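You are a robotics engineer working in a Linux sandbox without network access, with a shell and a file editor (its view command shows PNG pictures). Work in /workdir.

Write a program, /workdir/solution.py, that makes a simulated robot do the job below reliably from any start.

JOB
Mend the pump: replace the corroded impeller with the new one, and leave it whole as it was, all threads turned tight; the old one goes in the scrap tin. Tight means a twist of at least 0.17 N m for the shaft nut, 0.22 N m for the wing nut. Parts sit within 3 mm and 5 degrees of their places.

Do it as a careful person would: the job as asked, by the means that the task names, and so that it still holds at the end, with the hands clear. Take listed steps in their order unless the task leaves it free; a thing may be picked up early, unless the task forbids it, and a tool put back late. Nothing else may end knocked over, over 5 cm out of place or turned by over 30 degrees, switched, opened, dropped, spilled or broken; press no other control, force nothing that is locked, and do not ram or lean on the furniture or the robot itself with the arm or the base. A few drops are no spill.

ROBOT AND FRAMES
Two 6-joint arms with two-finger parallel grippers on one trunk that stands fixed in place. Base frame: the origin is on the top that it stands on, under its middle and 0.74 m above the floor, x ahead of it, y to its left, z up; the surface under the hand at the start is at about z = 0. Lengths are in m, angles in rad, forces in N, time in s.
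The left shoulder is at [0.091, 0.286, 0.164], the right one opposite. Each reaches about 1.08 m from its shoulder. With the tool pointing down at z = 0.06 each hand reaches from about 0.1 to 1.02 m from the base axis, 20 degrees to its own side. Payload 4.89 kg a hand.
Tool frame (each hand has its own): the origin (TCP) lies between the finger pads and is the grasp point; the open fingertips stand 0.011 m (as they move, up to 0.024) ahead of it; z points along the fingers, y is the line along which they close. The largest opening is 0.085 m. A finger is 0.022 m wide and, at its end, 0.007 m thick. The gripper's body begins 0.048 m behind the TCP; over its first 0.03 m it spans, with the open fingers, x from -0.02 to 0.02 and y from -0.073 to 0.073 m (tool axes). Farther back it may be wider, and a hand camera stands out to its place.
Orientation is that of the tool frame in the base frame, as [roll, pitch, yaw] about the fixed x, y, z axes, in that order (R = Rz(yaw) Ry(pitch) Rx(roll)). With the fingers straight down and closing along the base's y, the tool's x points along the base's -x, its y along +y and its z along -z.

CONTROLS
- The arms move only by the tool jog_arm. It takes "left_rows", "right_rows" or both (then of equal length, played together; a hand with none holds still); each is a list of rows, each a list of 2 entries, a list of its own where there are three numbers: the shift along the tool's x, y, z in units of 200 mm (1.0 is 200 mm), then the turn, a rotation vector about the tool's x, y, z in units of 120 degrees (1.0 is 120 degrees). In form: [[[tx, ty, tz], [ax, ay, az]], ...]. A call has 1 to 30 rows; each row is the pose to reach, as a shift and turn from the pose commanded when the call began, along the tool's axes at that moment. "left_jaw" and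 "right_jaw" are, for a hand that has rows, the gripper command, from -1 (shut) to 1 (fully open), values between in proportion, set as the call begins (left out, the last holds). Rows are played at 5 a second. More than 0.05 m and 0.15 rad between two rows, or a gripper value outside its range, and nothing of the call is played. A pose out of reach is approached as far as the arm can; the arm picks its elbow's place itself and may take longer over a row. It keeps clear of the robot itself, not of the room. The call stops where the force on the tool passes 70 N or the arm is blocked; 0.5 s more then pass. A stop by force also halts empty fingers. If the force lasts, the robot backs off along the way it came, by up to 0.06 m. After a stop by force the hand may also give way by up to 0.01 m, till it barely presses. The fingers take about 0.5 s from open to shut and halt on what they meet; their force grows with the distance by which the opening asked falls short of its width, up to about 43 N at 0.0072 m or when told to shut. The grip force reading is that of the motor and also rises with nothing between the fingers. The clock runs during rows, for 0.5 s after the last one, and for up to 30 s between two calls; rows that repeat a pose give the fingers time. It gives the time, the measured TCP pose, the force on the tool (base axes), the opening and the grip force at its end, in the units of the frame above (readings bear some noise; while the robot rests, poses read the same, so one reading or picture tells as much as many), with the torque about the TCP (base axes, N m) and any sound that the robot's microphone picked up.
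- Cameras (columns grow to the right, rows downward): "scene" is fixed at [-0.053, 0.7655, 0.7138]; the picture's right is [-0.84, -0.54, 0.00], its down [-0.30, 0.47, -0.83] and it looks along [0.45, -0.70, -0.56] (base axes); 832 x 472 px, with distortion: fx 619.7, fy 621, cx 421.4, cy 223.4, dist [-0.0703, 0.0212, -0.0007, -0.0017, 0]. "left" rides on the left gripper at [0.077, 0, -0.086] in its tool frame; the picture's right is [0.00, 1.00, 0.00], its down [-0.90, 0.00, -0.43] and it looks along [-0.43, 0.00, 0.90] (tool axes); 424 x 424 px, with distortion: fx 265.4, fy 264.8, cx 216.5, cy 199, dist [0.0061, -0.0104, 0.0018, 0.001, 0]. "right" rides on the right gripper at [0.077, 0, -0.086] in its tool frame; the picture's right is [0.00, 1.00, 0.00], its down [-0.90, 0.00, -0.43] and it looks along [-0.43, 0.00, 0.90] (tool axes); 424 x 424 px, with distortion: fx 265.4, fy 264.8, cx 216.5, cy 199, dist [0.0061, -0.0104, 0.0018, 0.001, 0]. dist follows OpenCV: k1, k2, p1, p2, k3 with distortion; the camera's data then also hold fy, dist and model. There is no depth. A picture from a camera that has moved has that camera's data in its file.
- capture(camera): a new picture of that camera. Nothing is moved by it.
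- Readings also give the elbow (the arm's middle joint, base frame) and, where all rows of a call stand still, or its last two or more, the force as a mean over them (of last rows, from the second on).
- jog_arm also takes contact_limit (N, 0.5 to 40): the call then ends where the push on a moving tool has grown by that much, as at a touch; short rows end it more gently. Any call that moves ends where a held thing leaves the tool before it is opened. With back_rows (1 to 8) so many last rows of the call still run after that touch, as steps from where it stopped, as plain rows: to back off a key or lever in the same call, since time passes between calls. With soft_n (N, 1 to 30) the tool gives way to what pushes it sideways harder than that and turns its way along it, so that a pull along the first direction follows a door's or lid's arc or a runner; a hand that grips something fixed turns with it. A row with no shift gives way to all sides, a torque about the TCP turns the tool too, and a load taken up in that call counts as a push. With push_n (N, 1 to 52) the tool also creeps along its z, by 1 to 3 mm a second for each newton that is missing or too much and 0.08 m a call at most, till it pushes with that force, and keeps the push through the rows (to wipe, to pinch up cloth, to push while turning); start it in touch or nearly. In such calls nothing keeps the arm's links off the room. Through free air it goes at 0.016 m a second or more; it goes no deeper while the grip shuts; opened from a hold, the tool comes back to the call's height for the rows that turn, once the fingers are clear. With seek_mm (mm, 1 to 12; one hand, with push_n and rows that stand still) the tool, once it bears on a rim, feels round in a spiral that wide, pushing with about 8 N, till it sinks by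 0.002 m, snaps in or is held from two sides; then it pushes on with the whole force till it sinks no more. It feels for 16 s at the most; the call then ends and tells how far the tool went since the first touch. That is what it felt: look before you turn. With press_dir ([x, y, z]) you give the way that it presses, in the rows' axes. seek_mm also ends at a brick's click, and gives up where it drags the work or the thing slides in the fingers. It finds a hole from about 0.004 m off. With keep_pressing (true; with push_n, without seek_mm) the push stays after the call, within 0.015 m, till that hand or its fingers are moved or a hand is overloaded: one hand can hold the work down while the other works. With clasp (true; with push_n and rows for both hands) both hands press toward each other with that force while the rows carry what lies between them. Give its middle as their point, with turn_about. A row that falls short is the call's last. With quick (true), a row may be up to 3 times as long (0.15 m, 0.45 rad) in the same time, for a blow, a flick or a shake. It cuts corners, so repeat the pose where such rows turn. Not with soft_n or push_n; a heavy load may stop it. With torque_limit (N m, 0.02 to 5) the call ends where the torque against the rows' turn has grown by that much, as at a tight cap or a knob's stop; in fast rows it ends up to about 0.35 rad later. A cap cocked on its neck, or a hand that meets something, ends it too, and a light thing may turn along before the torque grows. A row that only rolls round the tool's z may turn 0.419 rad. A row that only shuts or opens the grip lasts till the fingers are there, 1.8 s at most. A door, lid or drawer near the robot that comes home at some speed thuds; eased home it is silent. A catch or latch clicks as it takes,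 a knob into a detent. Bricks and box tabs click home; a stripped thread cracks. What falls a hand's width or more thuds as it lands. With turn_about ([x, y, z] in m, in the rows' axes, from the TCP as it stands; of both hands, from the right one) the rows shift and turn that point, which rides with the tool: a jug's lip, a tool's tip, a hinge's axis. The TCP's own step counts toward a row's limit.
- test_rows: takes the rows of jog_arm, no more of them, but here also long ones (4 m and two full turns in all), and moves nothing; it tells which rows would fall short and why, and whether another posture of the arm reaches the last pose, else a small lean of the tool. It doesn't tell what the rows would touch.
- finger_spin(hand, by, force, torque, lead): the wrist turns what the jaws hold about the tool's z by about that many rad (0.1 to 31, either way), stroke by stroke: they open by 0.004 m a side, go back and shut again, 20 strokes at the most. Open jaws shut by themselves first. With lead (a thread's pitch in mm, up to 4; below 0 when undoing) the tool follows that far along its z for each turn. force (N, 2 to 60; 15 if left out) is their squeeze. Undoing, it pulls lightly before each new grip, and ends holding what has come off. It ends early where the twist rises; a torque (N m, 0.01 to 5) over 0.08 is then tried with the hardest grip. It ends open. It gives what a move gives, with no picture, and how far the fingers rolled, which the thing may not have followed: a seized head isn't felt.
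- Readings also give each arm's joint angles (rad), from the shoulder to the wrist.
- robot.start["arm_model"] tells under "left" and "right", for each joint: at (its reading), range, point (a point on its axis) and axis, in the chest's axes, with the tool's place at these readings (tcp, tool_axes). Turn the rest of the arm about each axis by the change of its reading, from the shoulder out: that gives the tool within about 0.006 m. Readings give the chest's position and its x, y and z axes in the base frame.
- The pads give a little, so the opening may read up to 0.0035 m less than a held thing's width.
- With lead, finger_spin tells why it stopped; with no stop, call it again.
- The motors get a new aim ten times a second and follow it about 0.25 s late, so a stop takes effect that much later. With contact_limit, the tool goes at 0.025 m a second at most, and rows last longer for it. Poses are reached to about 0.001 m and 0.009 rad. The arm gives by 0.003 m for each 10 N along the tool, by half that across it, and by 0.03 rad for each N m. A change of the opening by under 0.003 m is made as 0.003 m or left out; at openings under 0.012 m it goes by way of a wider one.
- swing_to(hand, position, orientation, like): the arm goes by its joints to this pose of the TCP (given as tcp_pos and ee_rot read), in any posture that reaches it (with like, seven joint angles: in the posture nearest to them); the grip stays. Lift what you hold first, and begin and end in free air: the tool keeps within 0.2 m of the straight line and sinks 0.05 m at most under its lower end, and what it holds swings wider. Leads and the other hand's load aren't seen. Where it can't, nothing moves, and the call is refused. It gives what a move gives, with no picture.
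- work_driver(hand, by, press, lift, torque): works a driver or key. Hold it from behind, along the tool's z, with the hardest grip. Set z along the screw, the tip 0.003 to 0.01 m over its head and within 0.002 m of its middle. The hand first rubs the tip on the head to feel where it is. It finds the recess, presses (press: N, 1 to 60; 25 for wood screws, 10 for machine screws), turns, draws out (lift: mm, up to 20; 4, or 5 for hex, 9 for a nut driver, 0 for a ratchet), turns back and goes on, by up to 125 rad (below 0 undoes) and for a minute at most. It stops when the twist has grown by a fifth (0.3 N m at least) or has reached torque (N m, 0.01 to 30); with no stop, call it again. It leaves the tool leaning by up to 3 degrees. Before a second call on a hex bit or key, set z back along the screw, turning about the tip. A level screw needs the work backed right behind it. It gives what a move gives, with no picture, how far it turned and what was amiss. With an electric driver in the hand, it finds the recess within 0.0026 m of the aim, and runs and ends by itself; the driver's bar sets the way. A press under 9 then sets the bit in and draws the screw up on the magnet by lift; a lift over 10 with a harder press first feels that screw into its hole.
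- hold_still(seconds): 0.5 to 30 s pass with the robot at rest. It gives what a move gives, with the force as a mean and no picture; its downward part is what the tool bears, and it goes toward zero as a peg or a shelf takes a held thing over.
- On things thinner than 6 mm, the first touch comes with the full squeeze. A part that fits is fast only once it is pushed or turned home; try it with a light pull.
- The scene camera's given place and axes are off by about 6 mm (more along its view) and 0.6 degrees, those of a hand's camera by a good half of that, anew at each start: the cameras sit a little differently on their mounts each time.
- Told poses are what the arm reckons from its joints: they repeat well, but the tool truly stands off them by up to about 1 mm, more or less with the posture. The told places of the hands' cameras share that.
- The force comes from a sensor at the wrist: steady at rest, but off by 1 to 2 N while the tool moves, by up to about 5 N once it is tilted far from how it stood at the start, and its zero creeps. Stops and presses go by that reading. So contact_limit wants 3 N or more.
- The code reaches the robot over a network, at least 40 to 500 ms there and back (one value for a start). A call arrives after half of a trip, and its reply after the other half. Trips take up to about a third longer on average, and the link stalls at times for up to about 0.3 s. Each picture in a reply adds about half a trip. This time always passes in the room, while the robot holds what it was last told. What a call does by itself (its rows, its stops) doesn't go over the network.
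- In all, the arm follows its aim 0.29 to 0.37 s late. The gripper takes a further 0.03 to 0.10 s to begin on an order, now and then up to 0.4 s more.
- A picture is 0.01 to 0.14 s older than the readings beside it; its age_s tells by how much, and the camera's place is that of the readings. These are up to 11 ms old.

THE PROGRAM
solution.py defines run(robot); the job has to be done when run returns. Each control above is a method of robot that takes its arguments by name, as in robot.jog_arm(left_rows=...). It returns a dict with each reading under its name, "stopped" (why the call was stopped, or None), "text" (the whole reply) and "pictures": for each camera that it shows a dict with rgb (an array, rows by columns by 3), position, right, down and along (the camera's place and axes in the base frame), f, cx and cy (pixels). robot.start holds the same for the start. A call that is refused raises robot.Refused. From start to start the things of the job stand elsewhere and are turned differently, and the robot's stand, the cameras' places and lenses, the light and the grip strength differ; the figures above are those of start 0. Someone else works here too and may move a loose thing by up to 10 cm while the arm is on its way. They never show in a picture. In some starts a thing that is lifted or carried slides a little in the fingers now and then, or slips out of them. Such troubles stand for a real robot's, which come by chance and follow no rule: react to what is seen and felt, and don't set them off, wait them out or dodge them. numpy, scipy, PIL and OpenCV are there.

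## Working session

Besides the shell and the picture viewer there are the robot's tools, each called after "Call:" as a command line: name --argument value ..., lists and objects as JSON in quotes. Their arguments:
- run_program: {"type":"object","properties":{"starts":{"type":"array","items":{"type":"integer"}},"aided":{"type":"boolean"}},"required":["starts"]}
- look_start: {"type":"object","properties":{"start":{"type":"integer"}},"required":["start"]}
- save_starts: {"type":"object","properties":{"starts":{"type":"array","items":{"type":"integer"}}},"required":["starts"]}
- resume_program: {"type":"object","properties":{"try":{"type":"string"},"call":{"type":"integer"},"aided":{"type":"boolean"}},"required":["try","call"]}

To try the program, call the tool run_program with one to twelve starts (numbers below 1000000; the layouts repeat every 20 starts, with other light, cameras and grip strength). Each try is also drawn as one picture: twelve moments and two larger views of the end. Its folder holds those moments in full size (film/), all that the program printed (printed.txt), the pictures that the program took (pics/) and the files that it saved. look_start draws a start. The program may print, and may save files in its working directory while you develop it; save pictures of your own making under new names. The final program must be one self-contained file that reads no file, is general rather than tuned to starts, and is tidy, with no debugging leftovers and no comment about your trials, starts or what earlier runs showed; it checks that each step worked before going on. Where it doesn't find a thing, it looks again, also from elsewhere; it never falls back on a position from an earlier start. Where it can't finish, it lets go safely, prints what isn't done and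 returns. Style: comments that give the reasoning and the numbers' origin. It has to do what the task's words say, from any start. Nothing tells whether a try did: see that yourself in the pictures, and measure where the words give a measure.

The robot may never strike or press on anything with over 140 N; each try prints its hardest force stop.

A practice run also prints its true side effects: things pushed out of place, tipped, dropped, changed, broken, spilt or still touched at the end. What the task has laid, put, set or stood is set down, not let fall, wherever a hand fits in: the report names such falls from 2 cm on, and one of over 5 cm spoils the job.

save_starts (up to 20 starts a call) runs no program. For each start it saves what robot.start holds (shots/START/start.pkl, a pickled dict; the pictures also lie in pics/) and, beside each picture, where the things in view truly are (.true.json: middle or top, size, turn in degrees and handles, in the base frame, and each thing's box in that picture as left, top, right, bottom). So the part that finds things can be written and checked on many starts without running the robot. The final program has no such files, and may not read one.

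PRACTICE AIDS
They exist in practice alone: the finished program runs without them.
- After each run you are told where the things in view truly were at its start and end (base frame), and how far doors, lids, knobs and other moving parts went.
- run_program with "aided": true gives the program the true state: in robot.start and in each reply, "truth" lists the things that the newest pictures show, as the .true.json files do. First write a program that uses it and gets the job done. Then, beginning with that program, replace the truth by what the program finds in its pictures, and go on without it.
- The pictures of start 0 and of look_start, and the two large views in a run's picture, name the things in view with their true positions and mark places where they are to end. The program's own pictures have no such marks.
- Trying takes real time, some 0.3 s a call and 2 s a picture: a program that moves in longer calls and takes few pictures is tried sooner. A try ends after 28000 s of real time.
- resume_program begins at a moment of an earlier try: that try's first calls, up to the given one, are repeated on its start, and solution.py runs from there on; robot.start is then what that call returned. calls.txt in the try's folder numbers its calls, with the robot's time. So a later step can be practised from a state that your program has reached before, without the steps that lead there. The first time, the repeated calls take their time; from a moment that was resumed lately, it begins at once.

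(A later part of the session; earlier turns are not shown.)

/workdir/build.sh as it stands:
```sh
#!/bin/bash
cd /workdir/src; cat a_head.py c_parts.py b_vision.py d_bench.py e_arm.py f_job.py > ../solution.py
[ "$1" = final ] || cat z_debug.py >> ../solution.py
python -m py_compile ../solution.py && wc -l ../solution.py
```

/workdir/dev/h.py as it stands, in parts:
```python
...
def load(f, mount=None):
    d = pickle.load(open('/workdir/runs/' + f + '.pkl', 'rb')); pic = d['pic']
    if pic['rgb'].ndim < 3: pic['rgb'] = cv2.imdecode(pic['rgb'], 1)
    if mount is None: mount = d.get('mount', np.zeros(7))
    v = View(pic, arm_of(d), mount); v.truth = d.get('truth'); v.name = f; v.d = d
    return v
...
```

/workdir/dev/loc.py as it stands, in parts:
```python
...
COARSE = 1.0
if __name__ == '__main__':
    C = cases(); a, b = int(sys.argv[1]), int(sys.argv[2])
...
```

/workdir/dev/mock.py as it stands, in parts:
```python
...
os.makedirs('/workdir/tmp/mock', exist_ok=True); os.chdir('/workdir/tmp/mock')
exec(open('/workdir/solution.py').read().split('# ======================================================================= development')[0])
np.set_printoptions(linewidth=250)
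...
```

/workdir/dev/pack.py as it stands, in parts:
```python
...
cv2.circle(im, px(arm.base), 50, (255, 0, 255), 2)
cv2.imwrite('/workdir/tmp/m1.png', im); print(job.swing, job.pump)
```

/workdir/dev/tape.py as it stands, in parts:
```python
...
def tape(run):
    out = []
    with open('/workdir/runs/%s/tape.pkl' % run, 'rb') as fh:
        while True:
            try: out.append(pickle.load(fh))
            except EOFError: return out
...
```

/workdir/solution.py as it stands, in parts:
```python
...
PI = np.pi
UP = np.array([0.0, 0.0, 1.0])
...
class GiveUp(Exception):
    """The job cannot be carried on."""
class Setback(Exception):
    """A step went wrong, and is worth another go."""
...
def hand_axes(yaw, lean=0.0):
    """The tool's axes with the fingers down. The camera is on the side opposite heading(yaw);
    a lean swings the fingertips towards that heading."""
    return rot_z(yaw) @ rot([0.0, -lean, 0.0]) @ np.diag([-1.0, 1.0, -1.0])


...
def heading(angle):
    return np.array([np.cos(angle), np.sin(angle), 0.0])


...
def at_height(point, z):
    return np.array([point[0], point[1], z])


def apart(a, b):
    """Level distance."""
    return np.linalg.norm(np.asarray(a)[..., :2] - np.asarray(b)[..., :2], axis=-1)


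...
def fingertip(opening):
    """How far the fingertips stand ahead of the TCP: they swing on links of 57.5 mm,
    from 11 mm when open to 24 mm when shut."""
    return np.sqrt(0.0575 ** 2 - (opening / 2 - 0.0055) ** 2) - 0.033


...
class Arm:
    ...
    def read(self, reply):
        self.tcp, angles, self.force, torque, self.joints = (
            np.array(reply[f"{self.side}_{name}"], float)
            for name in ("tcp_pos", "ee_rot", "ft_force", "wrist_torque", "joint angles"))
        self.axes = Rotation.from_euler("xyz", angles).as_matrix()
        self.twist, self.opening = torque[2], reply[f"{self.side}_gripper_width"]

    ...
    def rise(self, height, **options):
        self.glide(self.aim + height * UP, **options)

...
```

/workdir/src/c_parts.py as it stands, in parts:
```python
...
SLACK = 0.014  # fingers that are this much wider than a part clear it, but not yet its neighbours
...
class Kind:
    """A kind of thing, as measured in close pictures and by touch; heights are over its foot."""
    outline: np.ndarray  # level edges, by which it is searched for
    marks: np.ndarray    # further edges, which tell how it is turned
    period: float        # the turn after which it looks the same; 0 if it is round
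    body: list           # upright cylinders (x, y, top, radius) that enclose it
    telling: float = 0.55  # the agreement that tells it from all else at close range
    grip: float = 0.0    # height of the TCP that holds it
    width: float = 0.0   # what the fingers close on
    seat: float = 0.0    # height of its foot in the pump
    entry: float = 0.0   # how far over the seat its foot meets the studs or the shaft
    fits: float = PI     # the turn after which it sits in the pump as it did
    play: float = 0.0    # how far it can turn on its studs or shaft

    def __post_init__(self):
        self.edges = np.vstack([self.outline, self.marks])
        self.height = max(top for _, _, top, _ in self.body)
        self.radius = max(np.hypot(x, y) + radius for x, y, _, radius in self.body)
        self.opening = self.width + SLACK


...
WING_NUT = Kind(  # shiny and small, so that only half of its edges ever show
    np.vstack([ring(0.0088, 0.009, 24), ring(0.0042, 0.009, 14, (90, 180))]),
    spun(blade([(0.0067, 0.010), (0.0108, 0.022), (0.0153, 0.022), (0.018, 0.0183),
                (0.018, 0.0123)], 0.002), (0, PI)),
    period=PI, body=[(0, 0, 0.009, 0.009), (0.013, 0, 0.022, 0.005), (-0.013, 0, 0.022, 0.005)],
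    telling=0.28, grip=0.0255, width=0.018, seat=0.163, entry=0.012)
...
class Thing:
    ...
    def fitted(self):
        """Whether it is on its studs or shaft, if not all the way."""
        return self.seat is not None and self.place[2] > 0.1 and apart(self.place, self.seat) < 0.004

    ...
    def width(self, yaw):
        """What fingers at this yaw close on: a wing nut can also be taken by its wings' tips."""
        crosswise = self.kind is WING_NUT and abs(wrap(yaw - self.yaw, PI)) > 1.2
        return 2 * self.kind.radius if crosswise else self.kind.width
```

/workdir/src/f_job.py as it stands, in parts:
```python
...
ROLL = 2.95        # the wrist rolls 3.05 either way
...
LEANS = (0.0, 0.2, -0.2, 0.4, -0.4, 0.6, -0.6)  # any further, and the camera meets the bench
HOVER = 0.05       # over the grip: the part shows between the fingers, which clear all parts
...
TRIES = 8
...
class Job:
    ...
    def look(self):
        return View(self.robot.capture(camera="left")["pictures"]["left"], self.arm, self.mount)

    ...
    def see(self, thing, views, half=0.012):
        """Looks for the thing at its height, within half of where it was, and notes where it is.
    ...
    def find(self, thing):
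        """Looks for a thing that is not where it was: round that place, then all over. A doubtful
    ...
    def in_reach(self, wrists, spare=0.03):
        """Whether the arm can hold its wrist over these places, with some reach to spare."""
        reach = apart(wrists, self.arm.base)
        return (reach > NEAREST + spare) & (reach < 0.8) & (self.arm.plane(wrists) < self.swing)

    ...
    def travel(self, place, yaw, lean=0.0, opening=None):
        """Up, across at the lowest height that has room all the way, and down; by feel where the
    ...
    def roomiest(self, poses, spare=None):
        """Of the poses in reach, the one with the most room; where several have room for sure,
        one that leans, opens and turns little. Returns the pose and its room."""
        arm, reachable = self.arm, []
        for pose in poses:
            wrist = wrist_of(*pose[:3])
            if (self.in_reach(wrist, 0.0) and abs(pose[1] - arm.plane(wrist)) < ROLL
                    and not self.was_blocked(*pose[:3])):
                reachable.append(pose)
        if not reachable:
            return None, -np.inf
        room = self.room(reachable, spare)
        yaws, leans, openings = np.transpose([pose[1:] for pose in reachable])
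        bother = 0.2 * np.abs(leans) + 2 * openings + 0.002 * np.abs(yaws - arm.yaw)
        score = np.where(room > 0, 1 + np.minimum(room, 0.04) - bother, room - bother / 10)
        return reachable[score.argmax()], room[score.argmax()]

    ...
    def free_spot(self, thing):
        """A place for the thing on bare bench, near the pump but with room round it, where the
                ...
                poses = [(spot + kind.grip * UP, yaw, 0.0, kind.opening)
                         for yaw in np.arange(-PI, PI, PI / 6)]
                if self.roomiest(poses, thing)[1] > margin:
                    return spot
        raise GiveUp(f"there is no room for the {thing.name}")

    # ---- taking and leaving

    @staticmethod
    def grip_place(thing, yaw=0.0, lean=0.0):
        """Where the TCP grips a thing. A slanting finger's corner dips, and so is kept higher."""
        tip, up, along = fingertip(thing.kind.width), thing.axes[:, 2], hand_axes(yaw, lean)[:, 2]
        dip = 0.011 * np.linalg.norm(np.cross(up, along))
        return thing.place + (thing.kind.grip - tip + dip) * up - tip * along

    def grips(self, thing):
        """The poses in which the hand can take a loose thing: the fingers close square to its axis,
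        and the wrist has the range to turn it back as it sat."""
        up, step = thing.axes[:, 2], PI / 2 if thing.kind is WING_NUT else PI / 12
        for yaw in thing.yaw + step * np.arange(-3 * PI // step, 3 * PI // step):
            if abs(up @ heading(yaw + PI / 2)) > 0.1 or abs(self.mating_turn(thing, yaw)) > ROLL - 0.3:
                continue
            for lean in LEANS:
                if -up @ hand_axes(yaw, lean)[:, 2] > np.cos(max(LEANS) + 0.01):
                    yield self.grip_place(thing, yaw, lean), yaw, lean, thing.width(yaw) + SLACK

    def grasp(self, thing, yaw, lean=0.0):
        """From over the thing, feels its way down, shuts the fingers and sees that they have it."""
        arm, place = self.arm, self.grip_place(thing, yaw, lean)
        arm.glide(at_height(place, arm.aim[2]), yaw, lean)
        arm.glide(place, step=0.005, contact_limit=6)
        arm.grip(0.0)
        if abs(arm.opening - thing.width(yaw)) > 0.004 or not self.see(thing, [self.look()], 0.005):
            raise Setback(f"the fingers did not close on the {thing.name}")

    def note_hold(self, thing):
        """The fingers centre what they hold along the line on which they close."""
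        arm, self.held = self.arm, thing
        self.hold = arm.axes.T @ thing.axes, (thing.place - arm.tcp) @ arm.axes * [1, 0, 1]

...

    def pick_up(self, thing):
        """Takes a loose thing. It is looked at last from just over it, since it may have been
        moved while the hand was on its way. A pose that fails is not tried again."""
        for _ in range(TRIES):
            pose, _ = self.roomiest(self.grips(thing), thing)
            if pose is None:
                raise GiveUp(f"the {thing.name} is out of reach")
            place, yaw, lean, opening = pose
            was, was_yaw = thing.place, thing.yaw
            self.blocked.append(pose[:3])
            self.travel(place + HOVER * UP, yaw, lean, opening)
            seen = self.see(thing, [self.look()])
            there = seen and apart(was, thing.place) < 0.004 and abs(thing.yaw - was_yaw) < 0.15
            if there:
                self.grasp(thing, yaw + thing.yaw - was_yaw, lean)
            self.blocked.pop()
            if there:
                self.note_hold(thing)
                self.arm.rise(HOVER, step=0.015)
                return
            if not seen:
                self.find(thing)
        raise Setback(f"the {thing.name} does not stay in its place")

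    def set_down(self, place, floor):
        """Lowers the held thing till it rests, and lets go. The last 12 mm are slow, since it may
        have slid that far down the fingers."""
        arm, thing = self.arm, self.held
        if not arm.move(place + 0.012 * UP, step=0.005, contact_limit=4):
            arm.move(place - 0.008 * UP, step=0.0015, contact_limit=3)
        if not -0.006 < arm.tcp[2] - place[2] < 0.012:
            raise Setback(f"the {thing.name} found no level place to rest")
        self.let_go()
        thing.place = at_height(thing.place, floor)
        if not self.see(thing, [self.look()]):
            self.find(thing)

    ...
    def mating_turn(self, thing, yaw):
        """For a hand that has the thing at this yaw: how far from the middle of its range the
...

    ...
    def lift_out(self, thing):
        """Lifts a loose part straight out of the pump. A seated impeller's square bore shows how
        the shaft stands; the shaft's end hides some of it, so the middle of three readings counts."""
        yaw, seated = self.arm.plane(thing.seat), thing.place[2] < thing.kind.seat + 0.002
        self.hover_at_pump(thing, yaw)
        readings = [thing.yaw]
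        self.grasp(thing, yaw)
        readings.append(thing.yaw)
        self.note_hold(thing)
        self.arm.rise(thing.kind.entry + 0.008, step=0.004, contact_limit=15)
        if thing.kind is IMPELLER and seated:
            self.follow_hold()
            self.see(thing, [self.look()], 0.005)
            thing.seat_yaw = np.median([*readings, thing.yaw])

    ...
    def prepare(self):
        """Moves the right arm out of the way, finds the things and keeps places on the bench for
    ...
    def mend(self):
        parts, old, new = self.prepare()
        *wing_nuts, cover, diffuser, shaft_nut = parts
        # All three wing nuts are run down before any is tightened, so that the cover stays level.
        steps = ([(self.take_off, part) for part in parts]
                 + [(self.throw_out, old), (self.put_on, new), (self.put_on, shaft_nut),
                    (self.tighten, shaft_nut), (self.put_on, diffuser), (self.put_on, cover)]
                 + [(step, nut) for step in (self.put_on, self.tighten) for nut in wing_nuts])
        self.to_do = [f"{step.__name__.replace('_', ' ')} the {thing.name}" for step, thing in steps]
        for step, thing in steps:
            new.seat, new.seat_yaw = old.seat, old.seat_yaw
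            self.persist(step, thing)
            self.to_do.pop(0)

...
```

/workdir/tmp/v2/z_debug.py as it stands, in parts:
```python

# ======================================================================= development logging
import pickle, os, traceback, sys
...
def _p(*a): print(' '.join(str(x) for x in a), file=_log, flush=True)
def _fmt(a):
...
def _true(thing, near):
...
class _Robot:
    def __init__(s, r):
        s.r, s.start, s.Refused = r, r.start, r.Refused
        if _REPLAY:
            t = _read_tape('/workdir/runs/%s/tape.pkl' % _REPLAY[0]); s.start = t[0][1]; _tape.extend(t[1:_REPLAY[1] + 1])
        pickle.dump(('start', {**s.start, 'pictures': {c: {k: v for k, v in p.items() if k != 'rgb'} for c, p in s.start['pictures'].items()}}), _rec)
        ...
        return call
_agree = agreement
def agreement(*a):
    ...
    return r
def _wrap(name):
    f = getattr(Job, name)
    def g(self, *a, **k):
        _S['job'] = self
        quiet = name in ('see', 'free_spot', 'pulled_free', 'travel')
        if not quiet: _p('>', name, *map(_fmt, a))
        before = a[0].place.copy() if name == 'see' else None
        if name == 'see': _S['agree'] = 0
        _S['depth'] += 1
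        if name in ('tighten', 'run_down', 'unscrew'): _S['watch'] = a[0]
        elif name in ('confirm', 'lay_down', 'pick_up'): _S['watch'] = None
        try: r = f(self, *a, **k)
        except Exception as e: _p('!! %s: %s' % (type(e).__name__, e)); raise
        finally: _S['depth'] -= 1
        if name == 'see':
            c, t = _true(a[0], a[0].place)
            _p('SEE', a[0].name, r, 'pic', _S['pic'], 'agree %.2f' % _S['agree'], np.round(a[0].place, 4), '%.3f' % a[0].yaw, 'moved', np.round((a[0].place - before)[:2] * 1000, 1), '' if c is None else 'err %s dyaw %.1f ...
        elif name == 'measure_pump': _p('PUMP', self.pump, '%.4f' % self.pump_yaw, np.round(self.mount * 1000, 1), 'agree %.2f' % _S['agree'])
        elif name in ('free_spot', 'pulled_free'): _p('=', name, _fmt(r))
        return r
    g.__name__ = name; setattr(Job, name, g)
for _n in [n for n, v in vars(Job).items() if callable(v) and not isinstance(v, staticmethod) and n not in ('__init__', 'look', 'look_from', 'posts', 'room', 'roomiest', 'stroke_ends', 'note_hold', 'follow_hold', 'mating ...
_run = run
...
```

```bash
cd /workdir/src; python - <<'E'
p='f_job.py'; s=open(p).read()
def between(a, b, new):
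    global s
    i=s.index(a); j=s.index(b, i); s=s[:i]+new+s[j:]
def rep(a, b, n=1):
    global s
    assert s.count(a)==n, (a, s.count(a)); s=s.replace(a,b)
between('    @staticmethod\n    def grip_place', '    def grasp', '''    @staticmethod
    def grip_place(thing, yaw=0.0, lean=0.0):
        """Where the TCP grips a thing. One corner of a slanting fingertip dips, so the thing is
        taken nearer to that corner, which is kept as high as a square fingertip would be."""
        tip, up, axes = fingertip(thing.kind.width), thing.axes[:, 2], hand_axes(yaw, lean)
        slant = -up @ axes[:, 0]
        aside = 0.01 * slant
        dip = (0.011 - abs(aside)) * abs(slant)
        return thing.place + (thing.kind.grip - tip + dip) * up - axes @ [aside, 0, tip]

    def grips(self, thing):
        """The poses in which the hand can take a loose thing. The fingers close square to its
        axis and follow most of its tilt, and the wrist has the range to turn it back as it sat."""
        up, step = thing.axes[:, 2], PI / 2 if thing.kind is WING_NUT else PI / 12
        slant = max(0.62 - np.hypot(*thing.tilt), 0.2)
        return [(self.grip_place(thing, yaw, lean), yaw, lean, thing.width(yaw) + SLACK)
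                for yaw in thing.yaw + step * np.arange(-3 * PI // step, 3 * PI // step)
                if abs(up @ heading(yaw + PI / 2)) < 0.1
                and abs(self.mating_turn(thing, yaw)) < ROLL - 0.3
                for lean in LEANS if -up @ hand_axes(yaw, lean)[:, 2] > np.cos(slant)]

''')
between('    def pick_up', '    def set_down', '''    def pick_up(self, thing):
        """Takes a loose thing. It is looked at last from just over it, since it may have been
        moved while the hand was on its way. A pose that fails is not tried again."""
        for _ in range(TRIES):
            pose, _ = self.roomiest(self.grips(thing), thing)
            if pose is None:
                raise GiveUp(f"the {thing.name} is out of reach")
            place, yaw, lean, opening = pose
            was, was_yaw = thing.place, thing.yaw
            try:
                self.travel(place + HOVER * UP, yaw, lean, opening)
                if not self.see(thing, [self.look()]):
                    self.find(thing)
                elif apart(was, thing.place) < 0.004 and abs(thing.yaw - was_yaw) < 0.15:
                    self.grasp(thing, yaw + thing.yaw - was_yaw, lean)
                    self.note_hold(thing)
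                    self.arm.rise(HOVER, step=0.015)
                    return
            except Setback:
                if not self.held:
                    self.blocked.append((place, yaw, lean))
                raise
        raise Setback(f"the {thing.name} does not stay in its place")

''')
rep("bother = 0.2 * np.abs(leans) + 2 * openings","bother = 0.3 * np.abs(leans) + 4 * openings")
rep("room - bother / 10)","room - bother / 20)")
rep('''A seated impeller's square bore shows how
        the shaft stands; the shaft's end hides some of it, so the middle of three readings counts."""''','''A seated impeller's square bore shows how
        the shaft stands; the shaft's end hides some of it, so the median of three looks counts."""''')
rep('''        self.to_do = [f"{step.__name__.replace('_', ' ')} the {thing.name}" for step, thing in steps]
''','''        self.to_do = [f"{step.__name__} the {thing.name}".replace("_", " ") for step, thing in steps]
''')
open(p,'w').write(s)
p='c_parts.py'; s=open(p).read()
rep("        return self.seat is not None and self.place[2] > 0.1 and apart(self.place, self.seat) < 0.004","        return self.place[2] > 0.1 and apart(self.place, self.seat) < 0.004")
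open(p,'w').write(s)
p='z_debug.py'; s=open(p).read()
between("_agree = agreement", "def _wrap", '''_best = best
def best(m):
    r = _best(m); _S['agree'] = r.score; return r
_agree = agreement
def agreement(*a):
    r = _agree(*a)
    if sys._getframe(1).f_code.co_name == 'measure_pump': _S['agree'] = r
    return r
''')
rep("quiet = name in ('see', 'free_spot', 'pulled_free', 'travel')","quiet = name in ('see', 'free_spot', 'pulled_free', 'travel', 'locate')")
rep("        elif name == 'measure_pump'","""        elif name == 'locate': _p('LOCATE %.2f' % r.score, np.round(r.place, 4), '%.2f' % r.yaw, np.round(r.tilt, 2))
        elif name == 'find':
            c, t = _true(a[0], a[0].place); _p('FOUND', _fmt(a[0]), np.round(a[0].tilt, 2), 'fitted', a[0].fitted, '' if c is None else 'err %s tilt %s' % (np.round((a[0].place - c) * 1000, 1), t.get('tilt')))
        elif name == 'measure_pump'""")
rep("'widest_swing', 'take')","'widest_swing', 'take', 'guess', 'in_reach', 'was_blocked', 'grips', 'still_held')")
rep("except Exception as e: _p('!! %s: %s' % (type(e).__name__, e)); raise","except Exception as e:\n            if e is not _S.get('exc'): _p('!! %s: %s' % (type(e).__name__, e))\n            _S['exc'] = e; raise")
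open(p,'w').write(s)
E
cd ..; ./build.sh
cat > dev/prep.py <<'E'
# replays prepare() offline from a run's tape
import sys, os, pickle, glob
exec(open('/workdir/solution.py').read().split('# ======================================================================= development')[0])
np.set_printoptions(precision=3, suppress=True, linewidth=200)
class Tape:
    class Refused(Exception): pass
    def __init__(s, run):
        s.fh = open('/workdir/runs/%s/tape.pkl' % run, 'rb'); s.start = pickle.load(s.fh)[1]
    def __getattr__(s, f):
        def call(**kw):
            g, rep = pickle.load(s.fh); assert g == f
            if f == 'capture': rep['pictures']['left']['rgb'] = cv2.imdecode(rep['pictures']['left']['rgb'], 1)
            s.truth = rep.get('truth'); return rep
        return call
def prepared(run):
    job = Job(Tape(run)); parts, old, new = job.prepare(); new.seat, new.seat_yaw = old.seat, old.seat_yaw
    return job, parts, old, new
def layouts():
    out = {}
    for d in sorted(glob.glob('/workdir/runs/01[4-9]_start*')): out.setdefault(int(d.split('start')[1]) % 20, d.split('/')[-1])
    return dict(sorted(out.items()))
if __name__ == '__main__':
    ims = []
    for k, run in layouts().items():
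        job, parts, old, new = prepared(run)
        berths = [p.berth for p in parts]
        for p in parts: p.place, p.berth = p.berth, None
        old.place = at_height(job.tin.place, 0.004)
        pose, room = job.roomiest(job.grips(new), new)
        up = [g for g in job.grips(new) if g[2] == 0]
        try: spot = job.free_spot(new)
        except GiveUp: spot = None
        print(k, run, 'new', new.place[:2], 'lean %.1f room %.3f upright %.3f' % (pose[2], room, job.roomiest(up, new)[1]), 'spot', spot, 'parts', [round(job.roomiest([g for g in job.grips(p) if g[2] == 0], p)[1], 3) for p in parts], flush=True)
        top = (job.bench.free < 0).sum(-1)
        im = cv2.applyColorMap((top * 17).astype(np.uint8), cv2.COLORMAP_JET); im[top == 0] = 255
        ok = job.in_reach(job.bench.spots); im[(top == 0) & ~ok] = 200; im[(top == 0) & ok & (job.bench.free[..., -1] <= 0.11)] = (200, 255, 255)
        im = np.ascontiguousarray(cv2.resize(im[::-1, ::-1], None, fx=2.5, fy=2.5, interpolation=cv2.INTER_NEAREST))
        px = lambda p: (int((129.5 - (p[1] + 0.55) / 0.01) * 2.5), int((104.5 - (p[0] + 0.2) / 0.01) * 2.5))
        for t in job.things: cv2.circle(im, px(t.place), int(t.kind.radius * 250), (0, 120, 0) if t in parts else (0, 0, 0), 1)
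        cv2.putText(im, str(k), (5, 20), 0, 0.7, (255, 255, 255), 2); ims.append(im)
    ims += [ims[0] * 0] * (-len(ims) % 5)
    cv2.imwrite('/workdir/tmp/m1.png', np.vstack([np.hstack(ims[k:k + 5]) for k in range(0, len(ims), 5)]))
E
time python dev/prep.py
```

```text
1410 ../solution.py
0 014_start20 new [ 0.265 -0.031] lean 0.0 room 0.040 upright 0.040 spot [ 0.27 -0.01  0.  ] parts [np.float64(0.068), np.float64(0.09), np.float64(0.102), np.float64(0.079), np.float64(0.03), np.float64(0.083)]
1 014_start21 new [ 0.191 -0.122] lean 0.0 room 0.044 upright 0.044 spot [ 0.22 -0.11  0.  ] parts [np.float64(0.073), np.float64(0.065), np.float64(0.09), np.float64(0.025), np.float64(0.042), np.float64(0.086)]
2 015_start42 new [0.203 0.096] lean 0.0 room 0.020 upright 0.020 spot [0.18 0.1  0.  ] parts [np.float64(0.089), np.float64(0.05), np.float64(0.101), np.float64(0.052), np.float64(0.016), np.float64(0.097)]
3 014_start23 new [ 0.137 -0.023] lean 0.0 room 0.037 upright 0.037 spot [ 0.27 -0.01  0.  ] parts [np.float64(0.095), np.float64(0.054), np.float64(0.095), np.float64(0.051), np.float64(0.04), np.float64(0.041)]
4 014_start24 new [0.392 0.001] lean 0.0 room 0.011 upright 0.011 spot [ 0.32 -0.01  0.  ] parts [np.float64(0.05), np.float64(0.044), np.float64(0.076), np.float64(0.044), np.float64(0.021), np.float64(0.052)]
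6 014_start26 new [ 0.316 -0.064] lean 0.0 room 0.027 upright 0.027 spot [ 0.27 -0.06  0.  ] parts [np.float64(0.094), np.float64(0.075), np.float64(0.101), np.float64(0.038), np.float64(0.042), np.float64(0.042)]
7 015_start47 new [0.341 0.016] lean 0.0 room 0.002 upright 0.002 spot [ 0.34 -0.01  0.  ] parts [np.float64(0.076), np.float64(0.108), np.float64(0.02), np.float64(0.044), np.float64(0.033), np.float64(0.042)]
8 014_start28 new [ 0.301 -0.103] lean 0.0 room 0.033 upright 0.033 spot [ 0.34 -0.06  0.  ] parts [np.float64(0.046), np.float64(0.013), np.float64(0.098), np.float64(0.073), np.float64(0.04), np.float64(0.04)]
9 015_start49 new [0.497 0.146] lean 0.0 room 0.030 upright 0.030 spot [ 0.32 -0.01  0.  ] parts [np.float64(0.061), np.float64(0.068), np.float64(0.085), np.float64(0.044), np.float64(0.012), np.float64(0.064)]
10 015_start50 new [0.357 0.048] lean -0.2 room 0.004 upright -0.003 spot [0.33 0.3  0.  ] parts [np.float64(0.09), np.float64(0.066), np.float64(0.065), np.float64(0.044), np.float64(0.021), np.float64(0.103)]
11 014_start31 new [0.019 0.112] lean 0.0 room 0.031 upright 0.031 spot [0.08 0.12 0.  ] parts [np.float64(0.011), np.float64(0.015), np.float64(0.005), np.float64(0.026), np.float64(0.041), np.float64(0.017)]
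13 014_start33 new [ 0.329 -0.003] lean 0.0 room 0.017 upright 0.017 spot [ 0.34 -0.01  0.  ] parts [np.float64(0.084), np.float64(0.104), np.float64(0.03), np.float64(0.044), np.float64(0.036), np.float64(0.042)]
14 014_start34 new [0.395 0.25 ] lean 0.0 room 0.033 upright 0.033 spot [0.34 0.26 0.  ] parts [np.float64(0.097), np.float64(0.101), np.float64(0.085), np.float64(0.077), np.float64(0.043), np.float64(0.045)]
15 014_start35 new [ 0.135 -0.048] lean 0.0 room 0.033 upright 0.033 spot [ 0.18 -0.04  0.  ] parts [np.float64(0.094), np.float64(0.067), np.float64(0.096), np.float64(0.035), np.float64(0.045), np.float64(0.089)]
16 015_start56 new [ 0.308 -0.056] lean 0.0 room 0.018 upright 0.018 spot [ 0.27 -0.01  0.  ] parts [np.float64(0.094), np.float64(0.073), np.float64(0.097), np.float64(0.044), np.float64(0.041), np.float64(0.014)]
17 014_start37 new [ 0.207 -0.032] lean 0.0 room 0.038 upright 0.038 spot [ 0.26 -0.01  0.  ] parts [np.float64(0.097), np.float64(0.091), np.float64(0.097), np.float64(0.042), np.float64(0.025), np.float64(0.044)]
19 014_start39 new [ 0.127 -0.013] lean 0.0 room 0.016 upright 0.016 spot [0.48 0.16 0.  ] parts [np.float64(0.03), np.float64(0.035), np.float64(0.03), np.float64(0.072), np.float64(0.032), np.float64(0.017)]
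real	1m9.521s
user	1m6.933s
sys	0m1.779s
```

```bash
cd /workdir; wc -l src/*.py; cat build.sh; cat src/a_head.py src/c_parts.py
```

```text
   79 src/a_head.py
  183 src/b_vision.py
  172 src/c_parts.py
   59 src/d_bench.py
  116 src/e_arm.py
  690 src/f_job.py
  111 src/z_debug.py
 1410 total
#!/bin/bash
cd /workdir/src; cat a_head.py c_parts.py b_vision.py d_bench.py e_arm.py f_job.py > ../solution.py
[ "$1" = final ] || cat z_debug.py >> ../solution.py
python -m py_compile ../solution.py && wc -l ../solution.py
"""Mends the pump with the left arm: wing nuts, cover, diffuser plate and shaft nut come off,
the corroded impeller goes in the scrap tin, the new one goes in, and all is put back tight.

Things are found by matching their edges in the hand camera's pictures; every seat, thread
and twist is checked by feel. Lengths are in m, angles in rad, forces in N.
"""
from dataclasses import dataclass
from typing import NamedTuple

import cv2
import numpy as np
from scipy.ndimage import distance_transform_edt, map_coordinates
from scipy.spatial.transform import Rotation

PI = np.pi
UP = np.array([0.0, 0.0, 1.0])
FULLY_OPEN = 0.085
WRIST = 0.242  # from the TCP back to the wrist's middle


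class GiveUp(Exception):
    """The job cannot be carried on."""


class Setback(Exception):
    """A step went wrong, and is worth another go."""


# ---------------------------------------------------------------------------------- geometry

def rot(vector):
    return Rotation.from_rotvec(vector).as_matrix()


def rot_z(angle):
    return rot(angle * UP)


def hand_axes(yaw, lean=0.0):
    """The tool's axes with the fingers down. The camera is on the side opposite heading(yaw);
    a lean swings the fingertips towards that heading."""
    return rot_z(yaw) @ rot([0.0, -lean, 0.0]) @ np.diag([-1.0, 1.0, -1.0])


def wrist_of(place, yaw, lean):
    return place - WRIST * hand_axes(yaw, lean)[:, 2]


def heading(angle):
    return np.array([np.cos(angle), np.sin(angle), 0.0])


def yaw_of(axes):
    return np.arctan2(-axes[0, 1], axes[1, 1])


def wrap(angle, period=2 * PI):
    return (angle + period / 2) % period - period / 2


def at_height(point, z):
    return np.array([point[0], point[1], z])


def apart(a, b):
    """Level distance."""
    return np.linalg.norm(np.asarray(a)[..., :2] - np.asarray(b)[..., :2], axis=-1)


def unit(vectors):
    return vectors / np.linalg.norm(vectors, axis=-1, keepdims=True)


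def fingertip(opening):
    """How far the fingertips stand ahead of the TCP: they swing on links of 57.5 mm,
    from 11 mm when open to 24 mm when shut."""
    return np.sqrt(0.0575 ** 2 - (opening / 2 - 0.0055) ** 2) - 0.033


# ------------------------------------------------------------------------------------- parts

def ring(radius, z, count, faces=(90, 0), outline=False):
    """Samples of a round edge; a row is point, tangent, the normals of the two faces that meet
    there (given as elevations in degrees) and whether it only shows as an outline."""
    out = np.array([heading(a) for a in np.arange(count) * 2 * PI / count])
    normals = [out * np.cos(e) + UP * np.sin(e) for e in np.radians(faces)]
    return np.hstack([out * radius + z * UP, np.cross(UP, out), *normals,
                      np.full((count, 1), outline)])


def line(start, end, count, faces=(UP, UP)):
    """Samples of a straight edge, in rows as those of ring."""
    start, end = np.array(start), np.array(end)
    points = start + (end - start) * (np.arange(count)[:, None] + 0.5) / count
    return np.hstack([points, np.tile([*unit(end - start), *faces[0], *faces[1], 0], (count, 1))])


def shifted(edges, offset):
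    return edges + np.r_[offset, np.zeros(10)]


def spun(edges, angles):
    """Copies of the edges, turned about z."""
    return np.vstack([np.hstack([(edges[:, :12].reshape(-1, 3) @ rot_z(a).T).reshape(-1, 12),
                                 edges[:, 12:]]) for a in angles])


def blade(profile, half):
    """The edges of a plate that is 2 * half thick along y and has this (x, z) profile."""
    edges = []
    for (x0, z0), (x1, z1) in zip(profile, profile[1:]):
        face = unit(np.array([z0 - z1, 0, x1 - x0]))
        count = round(np.hypot(x1 - x0, z1 - z0) / 0.0015)
        edges += [line((x0, y, z0), (x1, y, z1), count, (face, (0, np.sign(y), 0)))
                  for y in (-half, half)]
        edges.append(line((x1, -half / 2, z1), (x1, half / 2, z1), 2, (face, face)))
    return np.vstack(edges)


THIRDS = (0.0, 2 * PI / 3, -2 * PI / 3)
QUARTERS = (0.0, PI / 2, PI, -PI / 2)
STUD_CIRCLE = 0.074
NO_EDGES = np.zeros((0, 13))
SLACK = 0.014  # fingers that are this much wider than a part clear it, but not yet its neighbours


@dataclass(eq=False)
class Kind:
    """A kind of thing, as measured in close pictures and by touch; heights are over its foot."""
    outline: np.ndarray  # level edges, by which it is searched for
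    marks: np.ndarray    # further edges, which tell how it is turned
    period: float        # the turn after which it looks the same; 0 if it is round
    body: list           # upright cylinders (x, y, top, radius) that enclose it
    telling: float = 0.55  # the agreement that tells it from all else at close range
    grip: float = 0.0    # height of the TCP that holds it
    width: float = 0.0   # what the fingers close on
    seat: float = 0.0    # height of its foot in the pump
    entry: float = 0.0   # how far over the seat its foot meets the studs or the shaft
    fits: float = PI     # the turn after which it sits in the pump as it did
    play: float = 0.0    # how far it can turn on its studs or shaft

    def __post_init__(self):
        self.edges = np.vstack([self.outline, self.marks])
        self.height = max(top for _, _, top, _ in self.body)
        self.radius = max(np.hypot(x, y) + radius for x, y, _, radius in self.body)
        self.opening = self.width + SLACK


@dataclass(eq=False)
class Thread:
    """How a nut is run along its thread."""
    pitch: float
    stroke: float   # the turn of one stroke
    opening: float  # the opening with which the fingers turn back round the nut
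    grip: float     # height of the TCP that runs it down
    start: float    # how far over the seat its foot rests before the thread takes
    tight: float    # the twist that the job asks for, N m
    enough: float   # the twist that is accepted: readings are off by 0.05, and a nut rubs
    aim: float      # the twist at which turning ends

    @property
    def lead(self):
        """How far one stroke takes the nut."""
        return self.pitch * self.stroke / (2 * PI)


WING_NUT = Kind(  # shiny and small, so that only half of its edges ever show
    np.vstack([ring(0.0088, 0.009, 24), ring(0.0042, 0.009, 14, (90, 180))]),
    spun(blade([(0.0067, 0.010), (0.0108, 0.022), (0.0153, 0.022), (0.018, 0.0183),
                (0.018, 0.0123)], 0.002), (0, PI)),
    period=PI, body=[(0, 0, 0.009, 0.009), (0.013, 0, 0.022, 0.005), (-0.013, 0, 0.022, 0.005)],
    telling=0.28, grip=0.0255, width=0.018, seat=0.163, entry=0.012)
COVER = Kind(
    np.vstack([ring(0.0118, 0.052, 36, (90, 180)), ring(0.017, 0.052, 30),
               ring(0.056, 0.007, 60, (70, 0), True)]),
    spun(shifted(np.vstack([ring(0.00435, 0.0078, 16, (90, 180)),
                            ring(0.0105, 0.0078, 24)[np.r_[0:7, 18:24]]]),
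                 (STUD_CIRCLE, 0, 0)), THIRDS),
    period=2 * PI / 3,
    body=[(0, 0, 0.052, 0.03), (0, 0, 0.02, 0.056),
          *[(*0.069 * heading(third)[:2], 0.008, 0.016) for third in THIRDS]],
    grip=0.058, width=0.034, seat=0.155, entry=0.020, fits=2 * PI, play=0.008)
DIFFUSER = Kind(
    np.vstack([ring(0.047, 0.0057, 60, (80, 0), True), ring(0.047, 0.0, 60, (-90, 0), True),
               ring(0.0211, 0.0267, 30), ring(0.01585, 0.0267, 30, (90, 180))]),
    NO_EDGES,
    period=0.0, body=[(0, 0, 0.027, 0.021), (0, 0, 0.008, 0.047)],
    telling=0.65, grip=0.033, width=0.042, seat=0.1485, entry=0.025, fits=2 * PI)
SHAFT_NUT = Kind(  # its sides mirror the bench; only the dome's shoulder shows
    np.vstack([ring(0.01225, 0.0108, 36, (30, 0)), ring(0.0115, 0.0124, 36, (30, 50), True)]),
    NO_EDGES,
    period=0.0, body=[(0, 0, 0.016, 0.0125)],
    telling=0.65, grip=0.0265, width=0.0245, seat=0.157, entry=0.010)
IMPELLER = Kind(
    np.vstack([ring(0.0379, 0.003, 60, (80, 0)), ring(0.0129, 0.0255, 30)]),
    spun(line((0.0048, -0.0034, 0.0255), (0.0048, 0.0034, 0.0255), 6), QUARTERS),
    period=PI / 2, body=[(0, 0, 0.026, 0.013), (0, 0, 0.014, 0.038)],
    telling=0.6, grip=0.039, width=0.026, seat=0.131, entry=0.036, fits=PI / 2, play=0.06)
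TIN = Kind(
    spun(np.vstack([line((x, -0.05, 0.031), (x, 0.05, 0.031), 12) for x in (0.0615, 0.0653)]),
         QUARTERS),
    NO_EDGES,
    period=PI / 2,
    body=[(0, 0, 0.031, 0.066),
          *[(*0.057 * heading(PI / 4 + quarter)[:2], 0.031, 0.03) for quarter in QUARTERS]],
    telling=0.35)
TIN_FLOOR = 0.004

# A wing nut is carried by its hub, which keeps it upright, but run down by its wings' faces.
THREADS = {WING_NUT: Thread(pitch=0.00125, stroke=PI, opening=0.046, grip=0.0375, start=0.0078,
                            tight=0.22, enough=0.5, aim=0.65),
           SHAFT_NUT: Thread(pitch=0.001, stroke=4.5, opening=0.038, grip=0.0265, start=0.0064,
                             tight=0.17, enough=0.24, aim=0.45)}

# The closed pump shows its cover and, round it, the nuts' hubs and the studs' ends.
STUDS = spun(shifted(np.vstack([ring(0.0088, 0.0168, 24), ring(0.00285, 0.0198, 12)]),
                     (STUD_CIRCLE, 0, 0)), THIRDS)


@dataclass(eq=False)
class Thing:
    """One thing of the job: where its foot is now, and where it sits in the pump."""
    name: str
    kind: Kind
    place: np.ndarray
    yaw: float = 0.0
    seat: np.ndarray = None
    seat_yaw: float = 0.0
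    berth: np.ndarray = None  # the place on the bench that is kept free for it
    tilt: tuple = (0.0, 0.0)  # about x and y, if it has come to rest aslant

    @property
    def axes(self):
        return rot([*self.tilt, 0.0]) @ rot_z(self.yaw)

    @property
    def fitted(self):
        """Whether it is on its studs or shaft, if not all the way."""
        return self.place[2] > 0.1 and apart(self.place, self.seat) < 0.004

    @property
    def posts(self):
        body = np.array(self.kind.body)
        return np.c_[self.place + body[:, :3] @ rot_z(self.yaw).T, body[:, 3]]

    def width(self, yaw):
        """What fingers at this yaw close on: a wing nut can also be taken by its wings' tips."""
        crosswise = self.kind is WING_NUT and abs(wrap(yaw - self.yaw, PI)) > 1.2
        return 2 * self.kind.radius if crosswise else self.kind.width
```

```bash
cd /workdir; cat src/b_vision.py
```

```text
# ------------------------------------------------------------------------------------ vision

GRAIN = 3.0  # grey levels a pixel: smaller colour steps are noise or the bench's mottle


def edge_field(image):
    """Colour steps as complex numbers: the angle is twice the step's direction and the size
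    nears 1 for any step well above the grain, so that light and exposure do not matter."""
    step = (cv2.Sobel(image, -1, 1, 0) + 1j * cv2.Sobel(image, -1, 0, 1)) / 8
    return (step ** 2).sum(-1) / ((np.abs(step) ** 2).sum(-1) + GRAIN ** 2)


class View:
    """A hand camera's picture, with the tool's pose at that moment."""

    def __init__(self, picture, arm, mount):
        self.rgb = np.asarray(picture["rgb"])
        self.image = cv2.GaussianBlur(self.rgb.astype(np.float32), (0, 0), 0.7)
        self.field = edge_field(self.image)
        self.tcp, self.tool, self.opening = arm.tcp, arm.axes, arm.opening
        self.told_place, self.told_axes = arm.tcp + arm.axes @ arm.eye, arm.axes @ arm.eye_axes
        self.told_focal = np.array([picture["f"], picture["fy"]], float)
        self.middle = np.array([picture["cx"], picture["cy"]], float)
        self.distortion = picture["dist"]
        self.correct(mount)

    def correct(self, mount):
        """Applies the error of the camera's mount: shift (3), turn (3) and zoom."""
        self.place = self.told_place + self.told_axes @ mount[:3]
        self.axes = self.told_axes @ rot(mount[3:6])
        self.focal = self.told_focal * (1 + mount[6])

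    def project(self, points):
        local = (points - self.place) @ self.axes
        flat = np.clip(local[..., :2] / np.maximum(local[..., 2:], 1e-3), -1.5, 1.5)
        x, y = flat[..., 0], flat[..., 1]
        k1, k2, p1, p2, k3 = self.distortion
        r2 = x * x + y * y
        gain = 1 + r2 * (k1 + r2 * (k2 + r2 * k3))
        bent = [x * gain + 2 * p1 * x * y + p2 * (r2 + 2 * x * x),
                y * gain + 2 * p2 * x * y + p1 * (r2 + 2 * y * y)]
        return np.stack(bent, -1) * self.focal + self.middle

    def sees(self, points, pixels):
        """Whether points are in the picture and not behind a finger or the gripper's body."""
        eye = (self.place - self.tcp) @ self.tool
        ray = (points - self.place) @ self.tool
        seen = ((pixels > 4) & (pixels < np.array(self.rgb.shape[1::-1]) - 5)).all(-1)
        for x in (0.0115, 0.0, -0.0115):  # the fingers' near edge, middle and far edge
            share = (x - eye[0]) / np.minimum(ray[..., 0], -1e-6)
            beside = np.abs(eye[1] + share * ray[..., 1]) - self.opening / 2
            behind = fingertip(self.opening) - eye[2] - share * ray[..., 2]
            finger = (behind > -0.001) & (beside > -0.001) & (beside < 0.009 + behind)
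            seen &= ~((share < 1) & (finger | (behind > 0.06)))
        return seen

    def visible(self, edges, axes, place):
        """The samples of a thing's edges that show: their indices, pixels and normals."""
        points = edges[:, :3] @ axes.T + place
        towards = (self.place - points) @ axes
        first, second = ((edges[:, k:k + 3] * towards).sum(1) > 0 for k in (6, 9))
        pixels = self.project(points)
        along = unit(self.project(points + 1e-4 * edges[:, 3:6] @ axes.T) - pixels + 1e-9)
        shows = np.where(edges[:, 12] > 0, first ^ second, first | second)
        shows &= self.sees(points, pixels)
        return np.flatnonzero(shows), pixels[shows], along[shows] @ [[0, 1], [-1, 0]]

    def nearest_steps(self, pixels, normals, reach):
        """Along each normal: the distance to the best colour step in reach, and its size."""
        offsets = np.arange(-reach - 1, reach + 1.01, 0.5)
        along = normals @ [[0, 1], [-1, 0]]
        spots = (pixels[:, None, None] + offsets[:, None, None] * normals[:, None, None]
                 + np.array([-1, 0, 1])[:, None] * along[:, None, None])
        profile = np.stack([map_coordinates(self.image[..., k], [spots[..., 1], spots[..., 0]],
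                                            order=1, mode="nearest").mean(2) for k in range(3)], -1)
        size = np.linalg.norm(profile[:, 2:] - profile[:, :-2], axis=-1)
        left, mid, right, offsets = size[:, :-2], size[:, 1:-1], size[:, 2:], offsets[2:-2]
        peaks = mid * ((mid >= left) & (mid >= right))
        pick = np.argmax(np.sqrt(peaks) * np.exp(-0.5 * (offsets / reach) ** 2), 1)
        left, mid, right, peak = (a[np.arange(len(pick)), pick] for a in (left, mid, right, peaks))
        between = np.clip((left - right) / np.minimum(left - 2 * mid + right, -1e-6), -1, 1)
        return offsets[pick] + 0.25 * between, peak


def agreement(views, edges, axes, place):
    """How well the pictures show these edges at this pose: about 0 by chance, 1 at best."""
    votes = []
    for view in views:
        _, pixels, normals = view.visible(edges, axes, place)
        field = map_coordinates(view.field, pixels.T[::-1], order=1)
        votes.extend((field * (normals @ [1, -1j]) ** 2).real)
    return np.sum(votes) / max(len(votes), 0.3 * len(edges))


def search(views, edges, centre, half, yaws=(0.0,), coarse=1.0, taken=()):
    """The best place and yaw, within half of centre and outside the taken posts, of an upright
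    thing with these level edges. The pictures are redrawn as seen from above at each edge's
    height."""
    cell = coarse * (views[0].place[2] - centre[2]) / views[0].focal[0]
    span, pad = int(half / cell) + 1, int(apart(edges, (0, 0)).max() / cell) + 2
    steps = np.arange(-span - pad, span + pad + 1) * cell
    grid = centre + np.stack([*np.meshgrid(steps, steps), np.zeros((len(steps),) * 2)], -1)
    fields, heights = {}, edges[:, 2].round(4)
    for z in set(heights):
        total = count = 0
        for view in views:
            pixels = view.project(grid + z * UP)
            seen = view.sees(grid + z * UP, pixels)
            plan = cv2.remap(view.image, pixels.astype(np.float32), None, cv2.INTER_LINEAR)
            total, count = total + seen * edge_field(plan), count + seen
        fields[z] = (total / np.maximum(count, min(len(views), 2))).astype(np.complex64)
    places, size = grid[pad:-pad, pad:-pad], 2 * span + 1
    barred = sum(apart(places, post) < post[3] for post in taken if post[2] > centre[2] + 0.006)
    top = (-np.inf, centre, 0.0)
    for yaw in yaws:
        score = -float(len(edges)) * barred
        for edge, z in zip(spun(edges, [yaw]), heights):
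            col, row = np.round(edge[:2] / cell).astype(int) + pad
            patch = fields[z][row:row + size, col:col + size]
            score = score - (patch * complex(edge[3], -edge[4]) ** 2).real
        row, col = np.unravel_index(score.argmax(), score.shape)
        if score[row, col] > top[0]:
            top = (score[row, col], places[row, col], yaw)
    return top[1:]


def fit(views, edges, pose, guess, spread, reaches=(3, 2, 1.5, 1.5)):
    """Refines the parameters of pose(x, view) -> (axes, place) till the edges lie on colour
    steps. spread is how far each may be from guess; reaches are search widths in pixels."""
    guess, spread = np.array(guess, float), np.array(spread, float)
    x = guess.copy()
    for reach in reaches:
        slopes, gaps, trust = [np.zeros((0, len(x)))], [], []
        for view in views:
            shown, pixels, normals = view.visible(edges, *pose(x, view))
            if len(shown) == 0:
                continue
            gap, size = view.nearest_steps(pixels, normals, reach)
            columns = []
            for nudge in np.diag(0.01 * spread):
                axes, place = pose(x + nudge, view)
                moved = view.project(edges[shown, :3] @ axes.T + place)
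                columns.append(((moved - pixels) * normals).sum(1) / 0.01)
            slopes.append(np.transpose(columns))
            gaps.extend(gap)
            trust.extend(size ** 2 / (size ** 2 + 4 * GRAIN ** 2))
        slopes, gaps, change = np.vstack(slopes), np.array(gaps), np.zeros(len(x))
        for _ in range(6):  # least squares for 0.5 px of noise, strays weighted down
            weight = np.array(trust) / (1 + ((gaps - slopes @ change) / (0.3 * reach)) ** 2) ** 2
            weighted = slopes.T * weight / 0.5 ** 2
            change = np.linalg.solve(weighted @ slopes + np.eye(len(x)),
                                     weighted @ gaps - (x - guess) / spread)
        x = x + change * spread
    return x


class Match(NamedTuple):
    score: float
    place: np.ndarray
    yaw: float
    tilt: np.ndarray


def best(matches):
    return max(matches, key=lambda found: found.score)


def match(views, kind, place, yaw, tilt=(0.0, 0.0), rise=0.0, slant=0.0):
    """Refines a thing's pose; its height and tilt too if they may be off by rise and slant. A free
    tilt always fits a little better, which is taken off the score."""
    def pose(x, _=None):
        return rot([*x[4:], 0.0]) @ rot_z(x[3]), x[:3]

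    spread = np.maximum([0.002, 0.002, rise, 0.04, slant, slant], 1e-7)
    x = fit(views, kind.outline, pose, [*place, yaw, *tilt], spread, (4, 3, 2) if rise else (3, 2))
    if len(kind.marks):
        x[3] = max(yaw + np.arange(-0.5, 0.5, 0.02) * kind.period,
                   key=lambda turn: agreement(views, kind.marks, *pose([*x[:3], turn, *x[4:]])))
    x = fit(views, kind.edges, pose, x, spread, (2, 1.5, 1.5))
    return Match(agreement(views, kind.edges, *pose(x)) - 0.3 * slant, x[:3],
                 x[3] if kind.period else yaw, x[4:])
```

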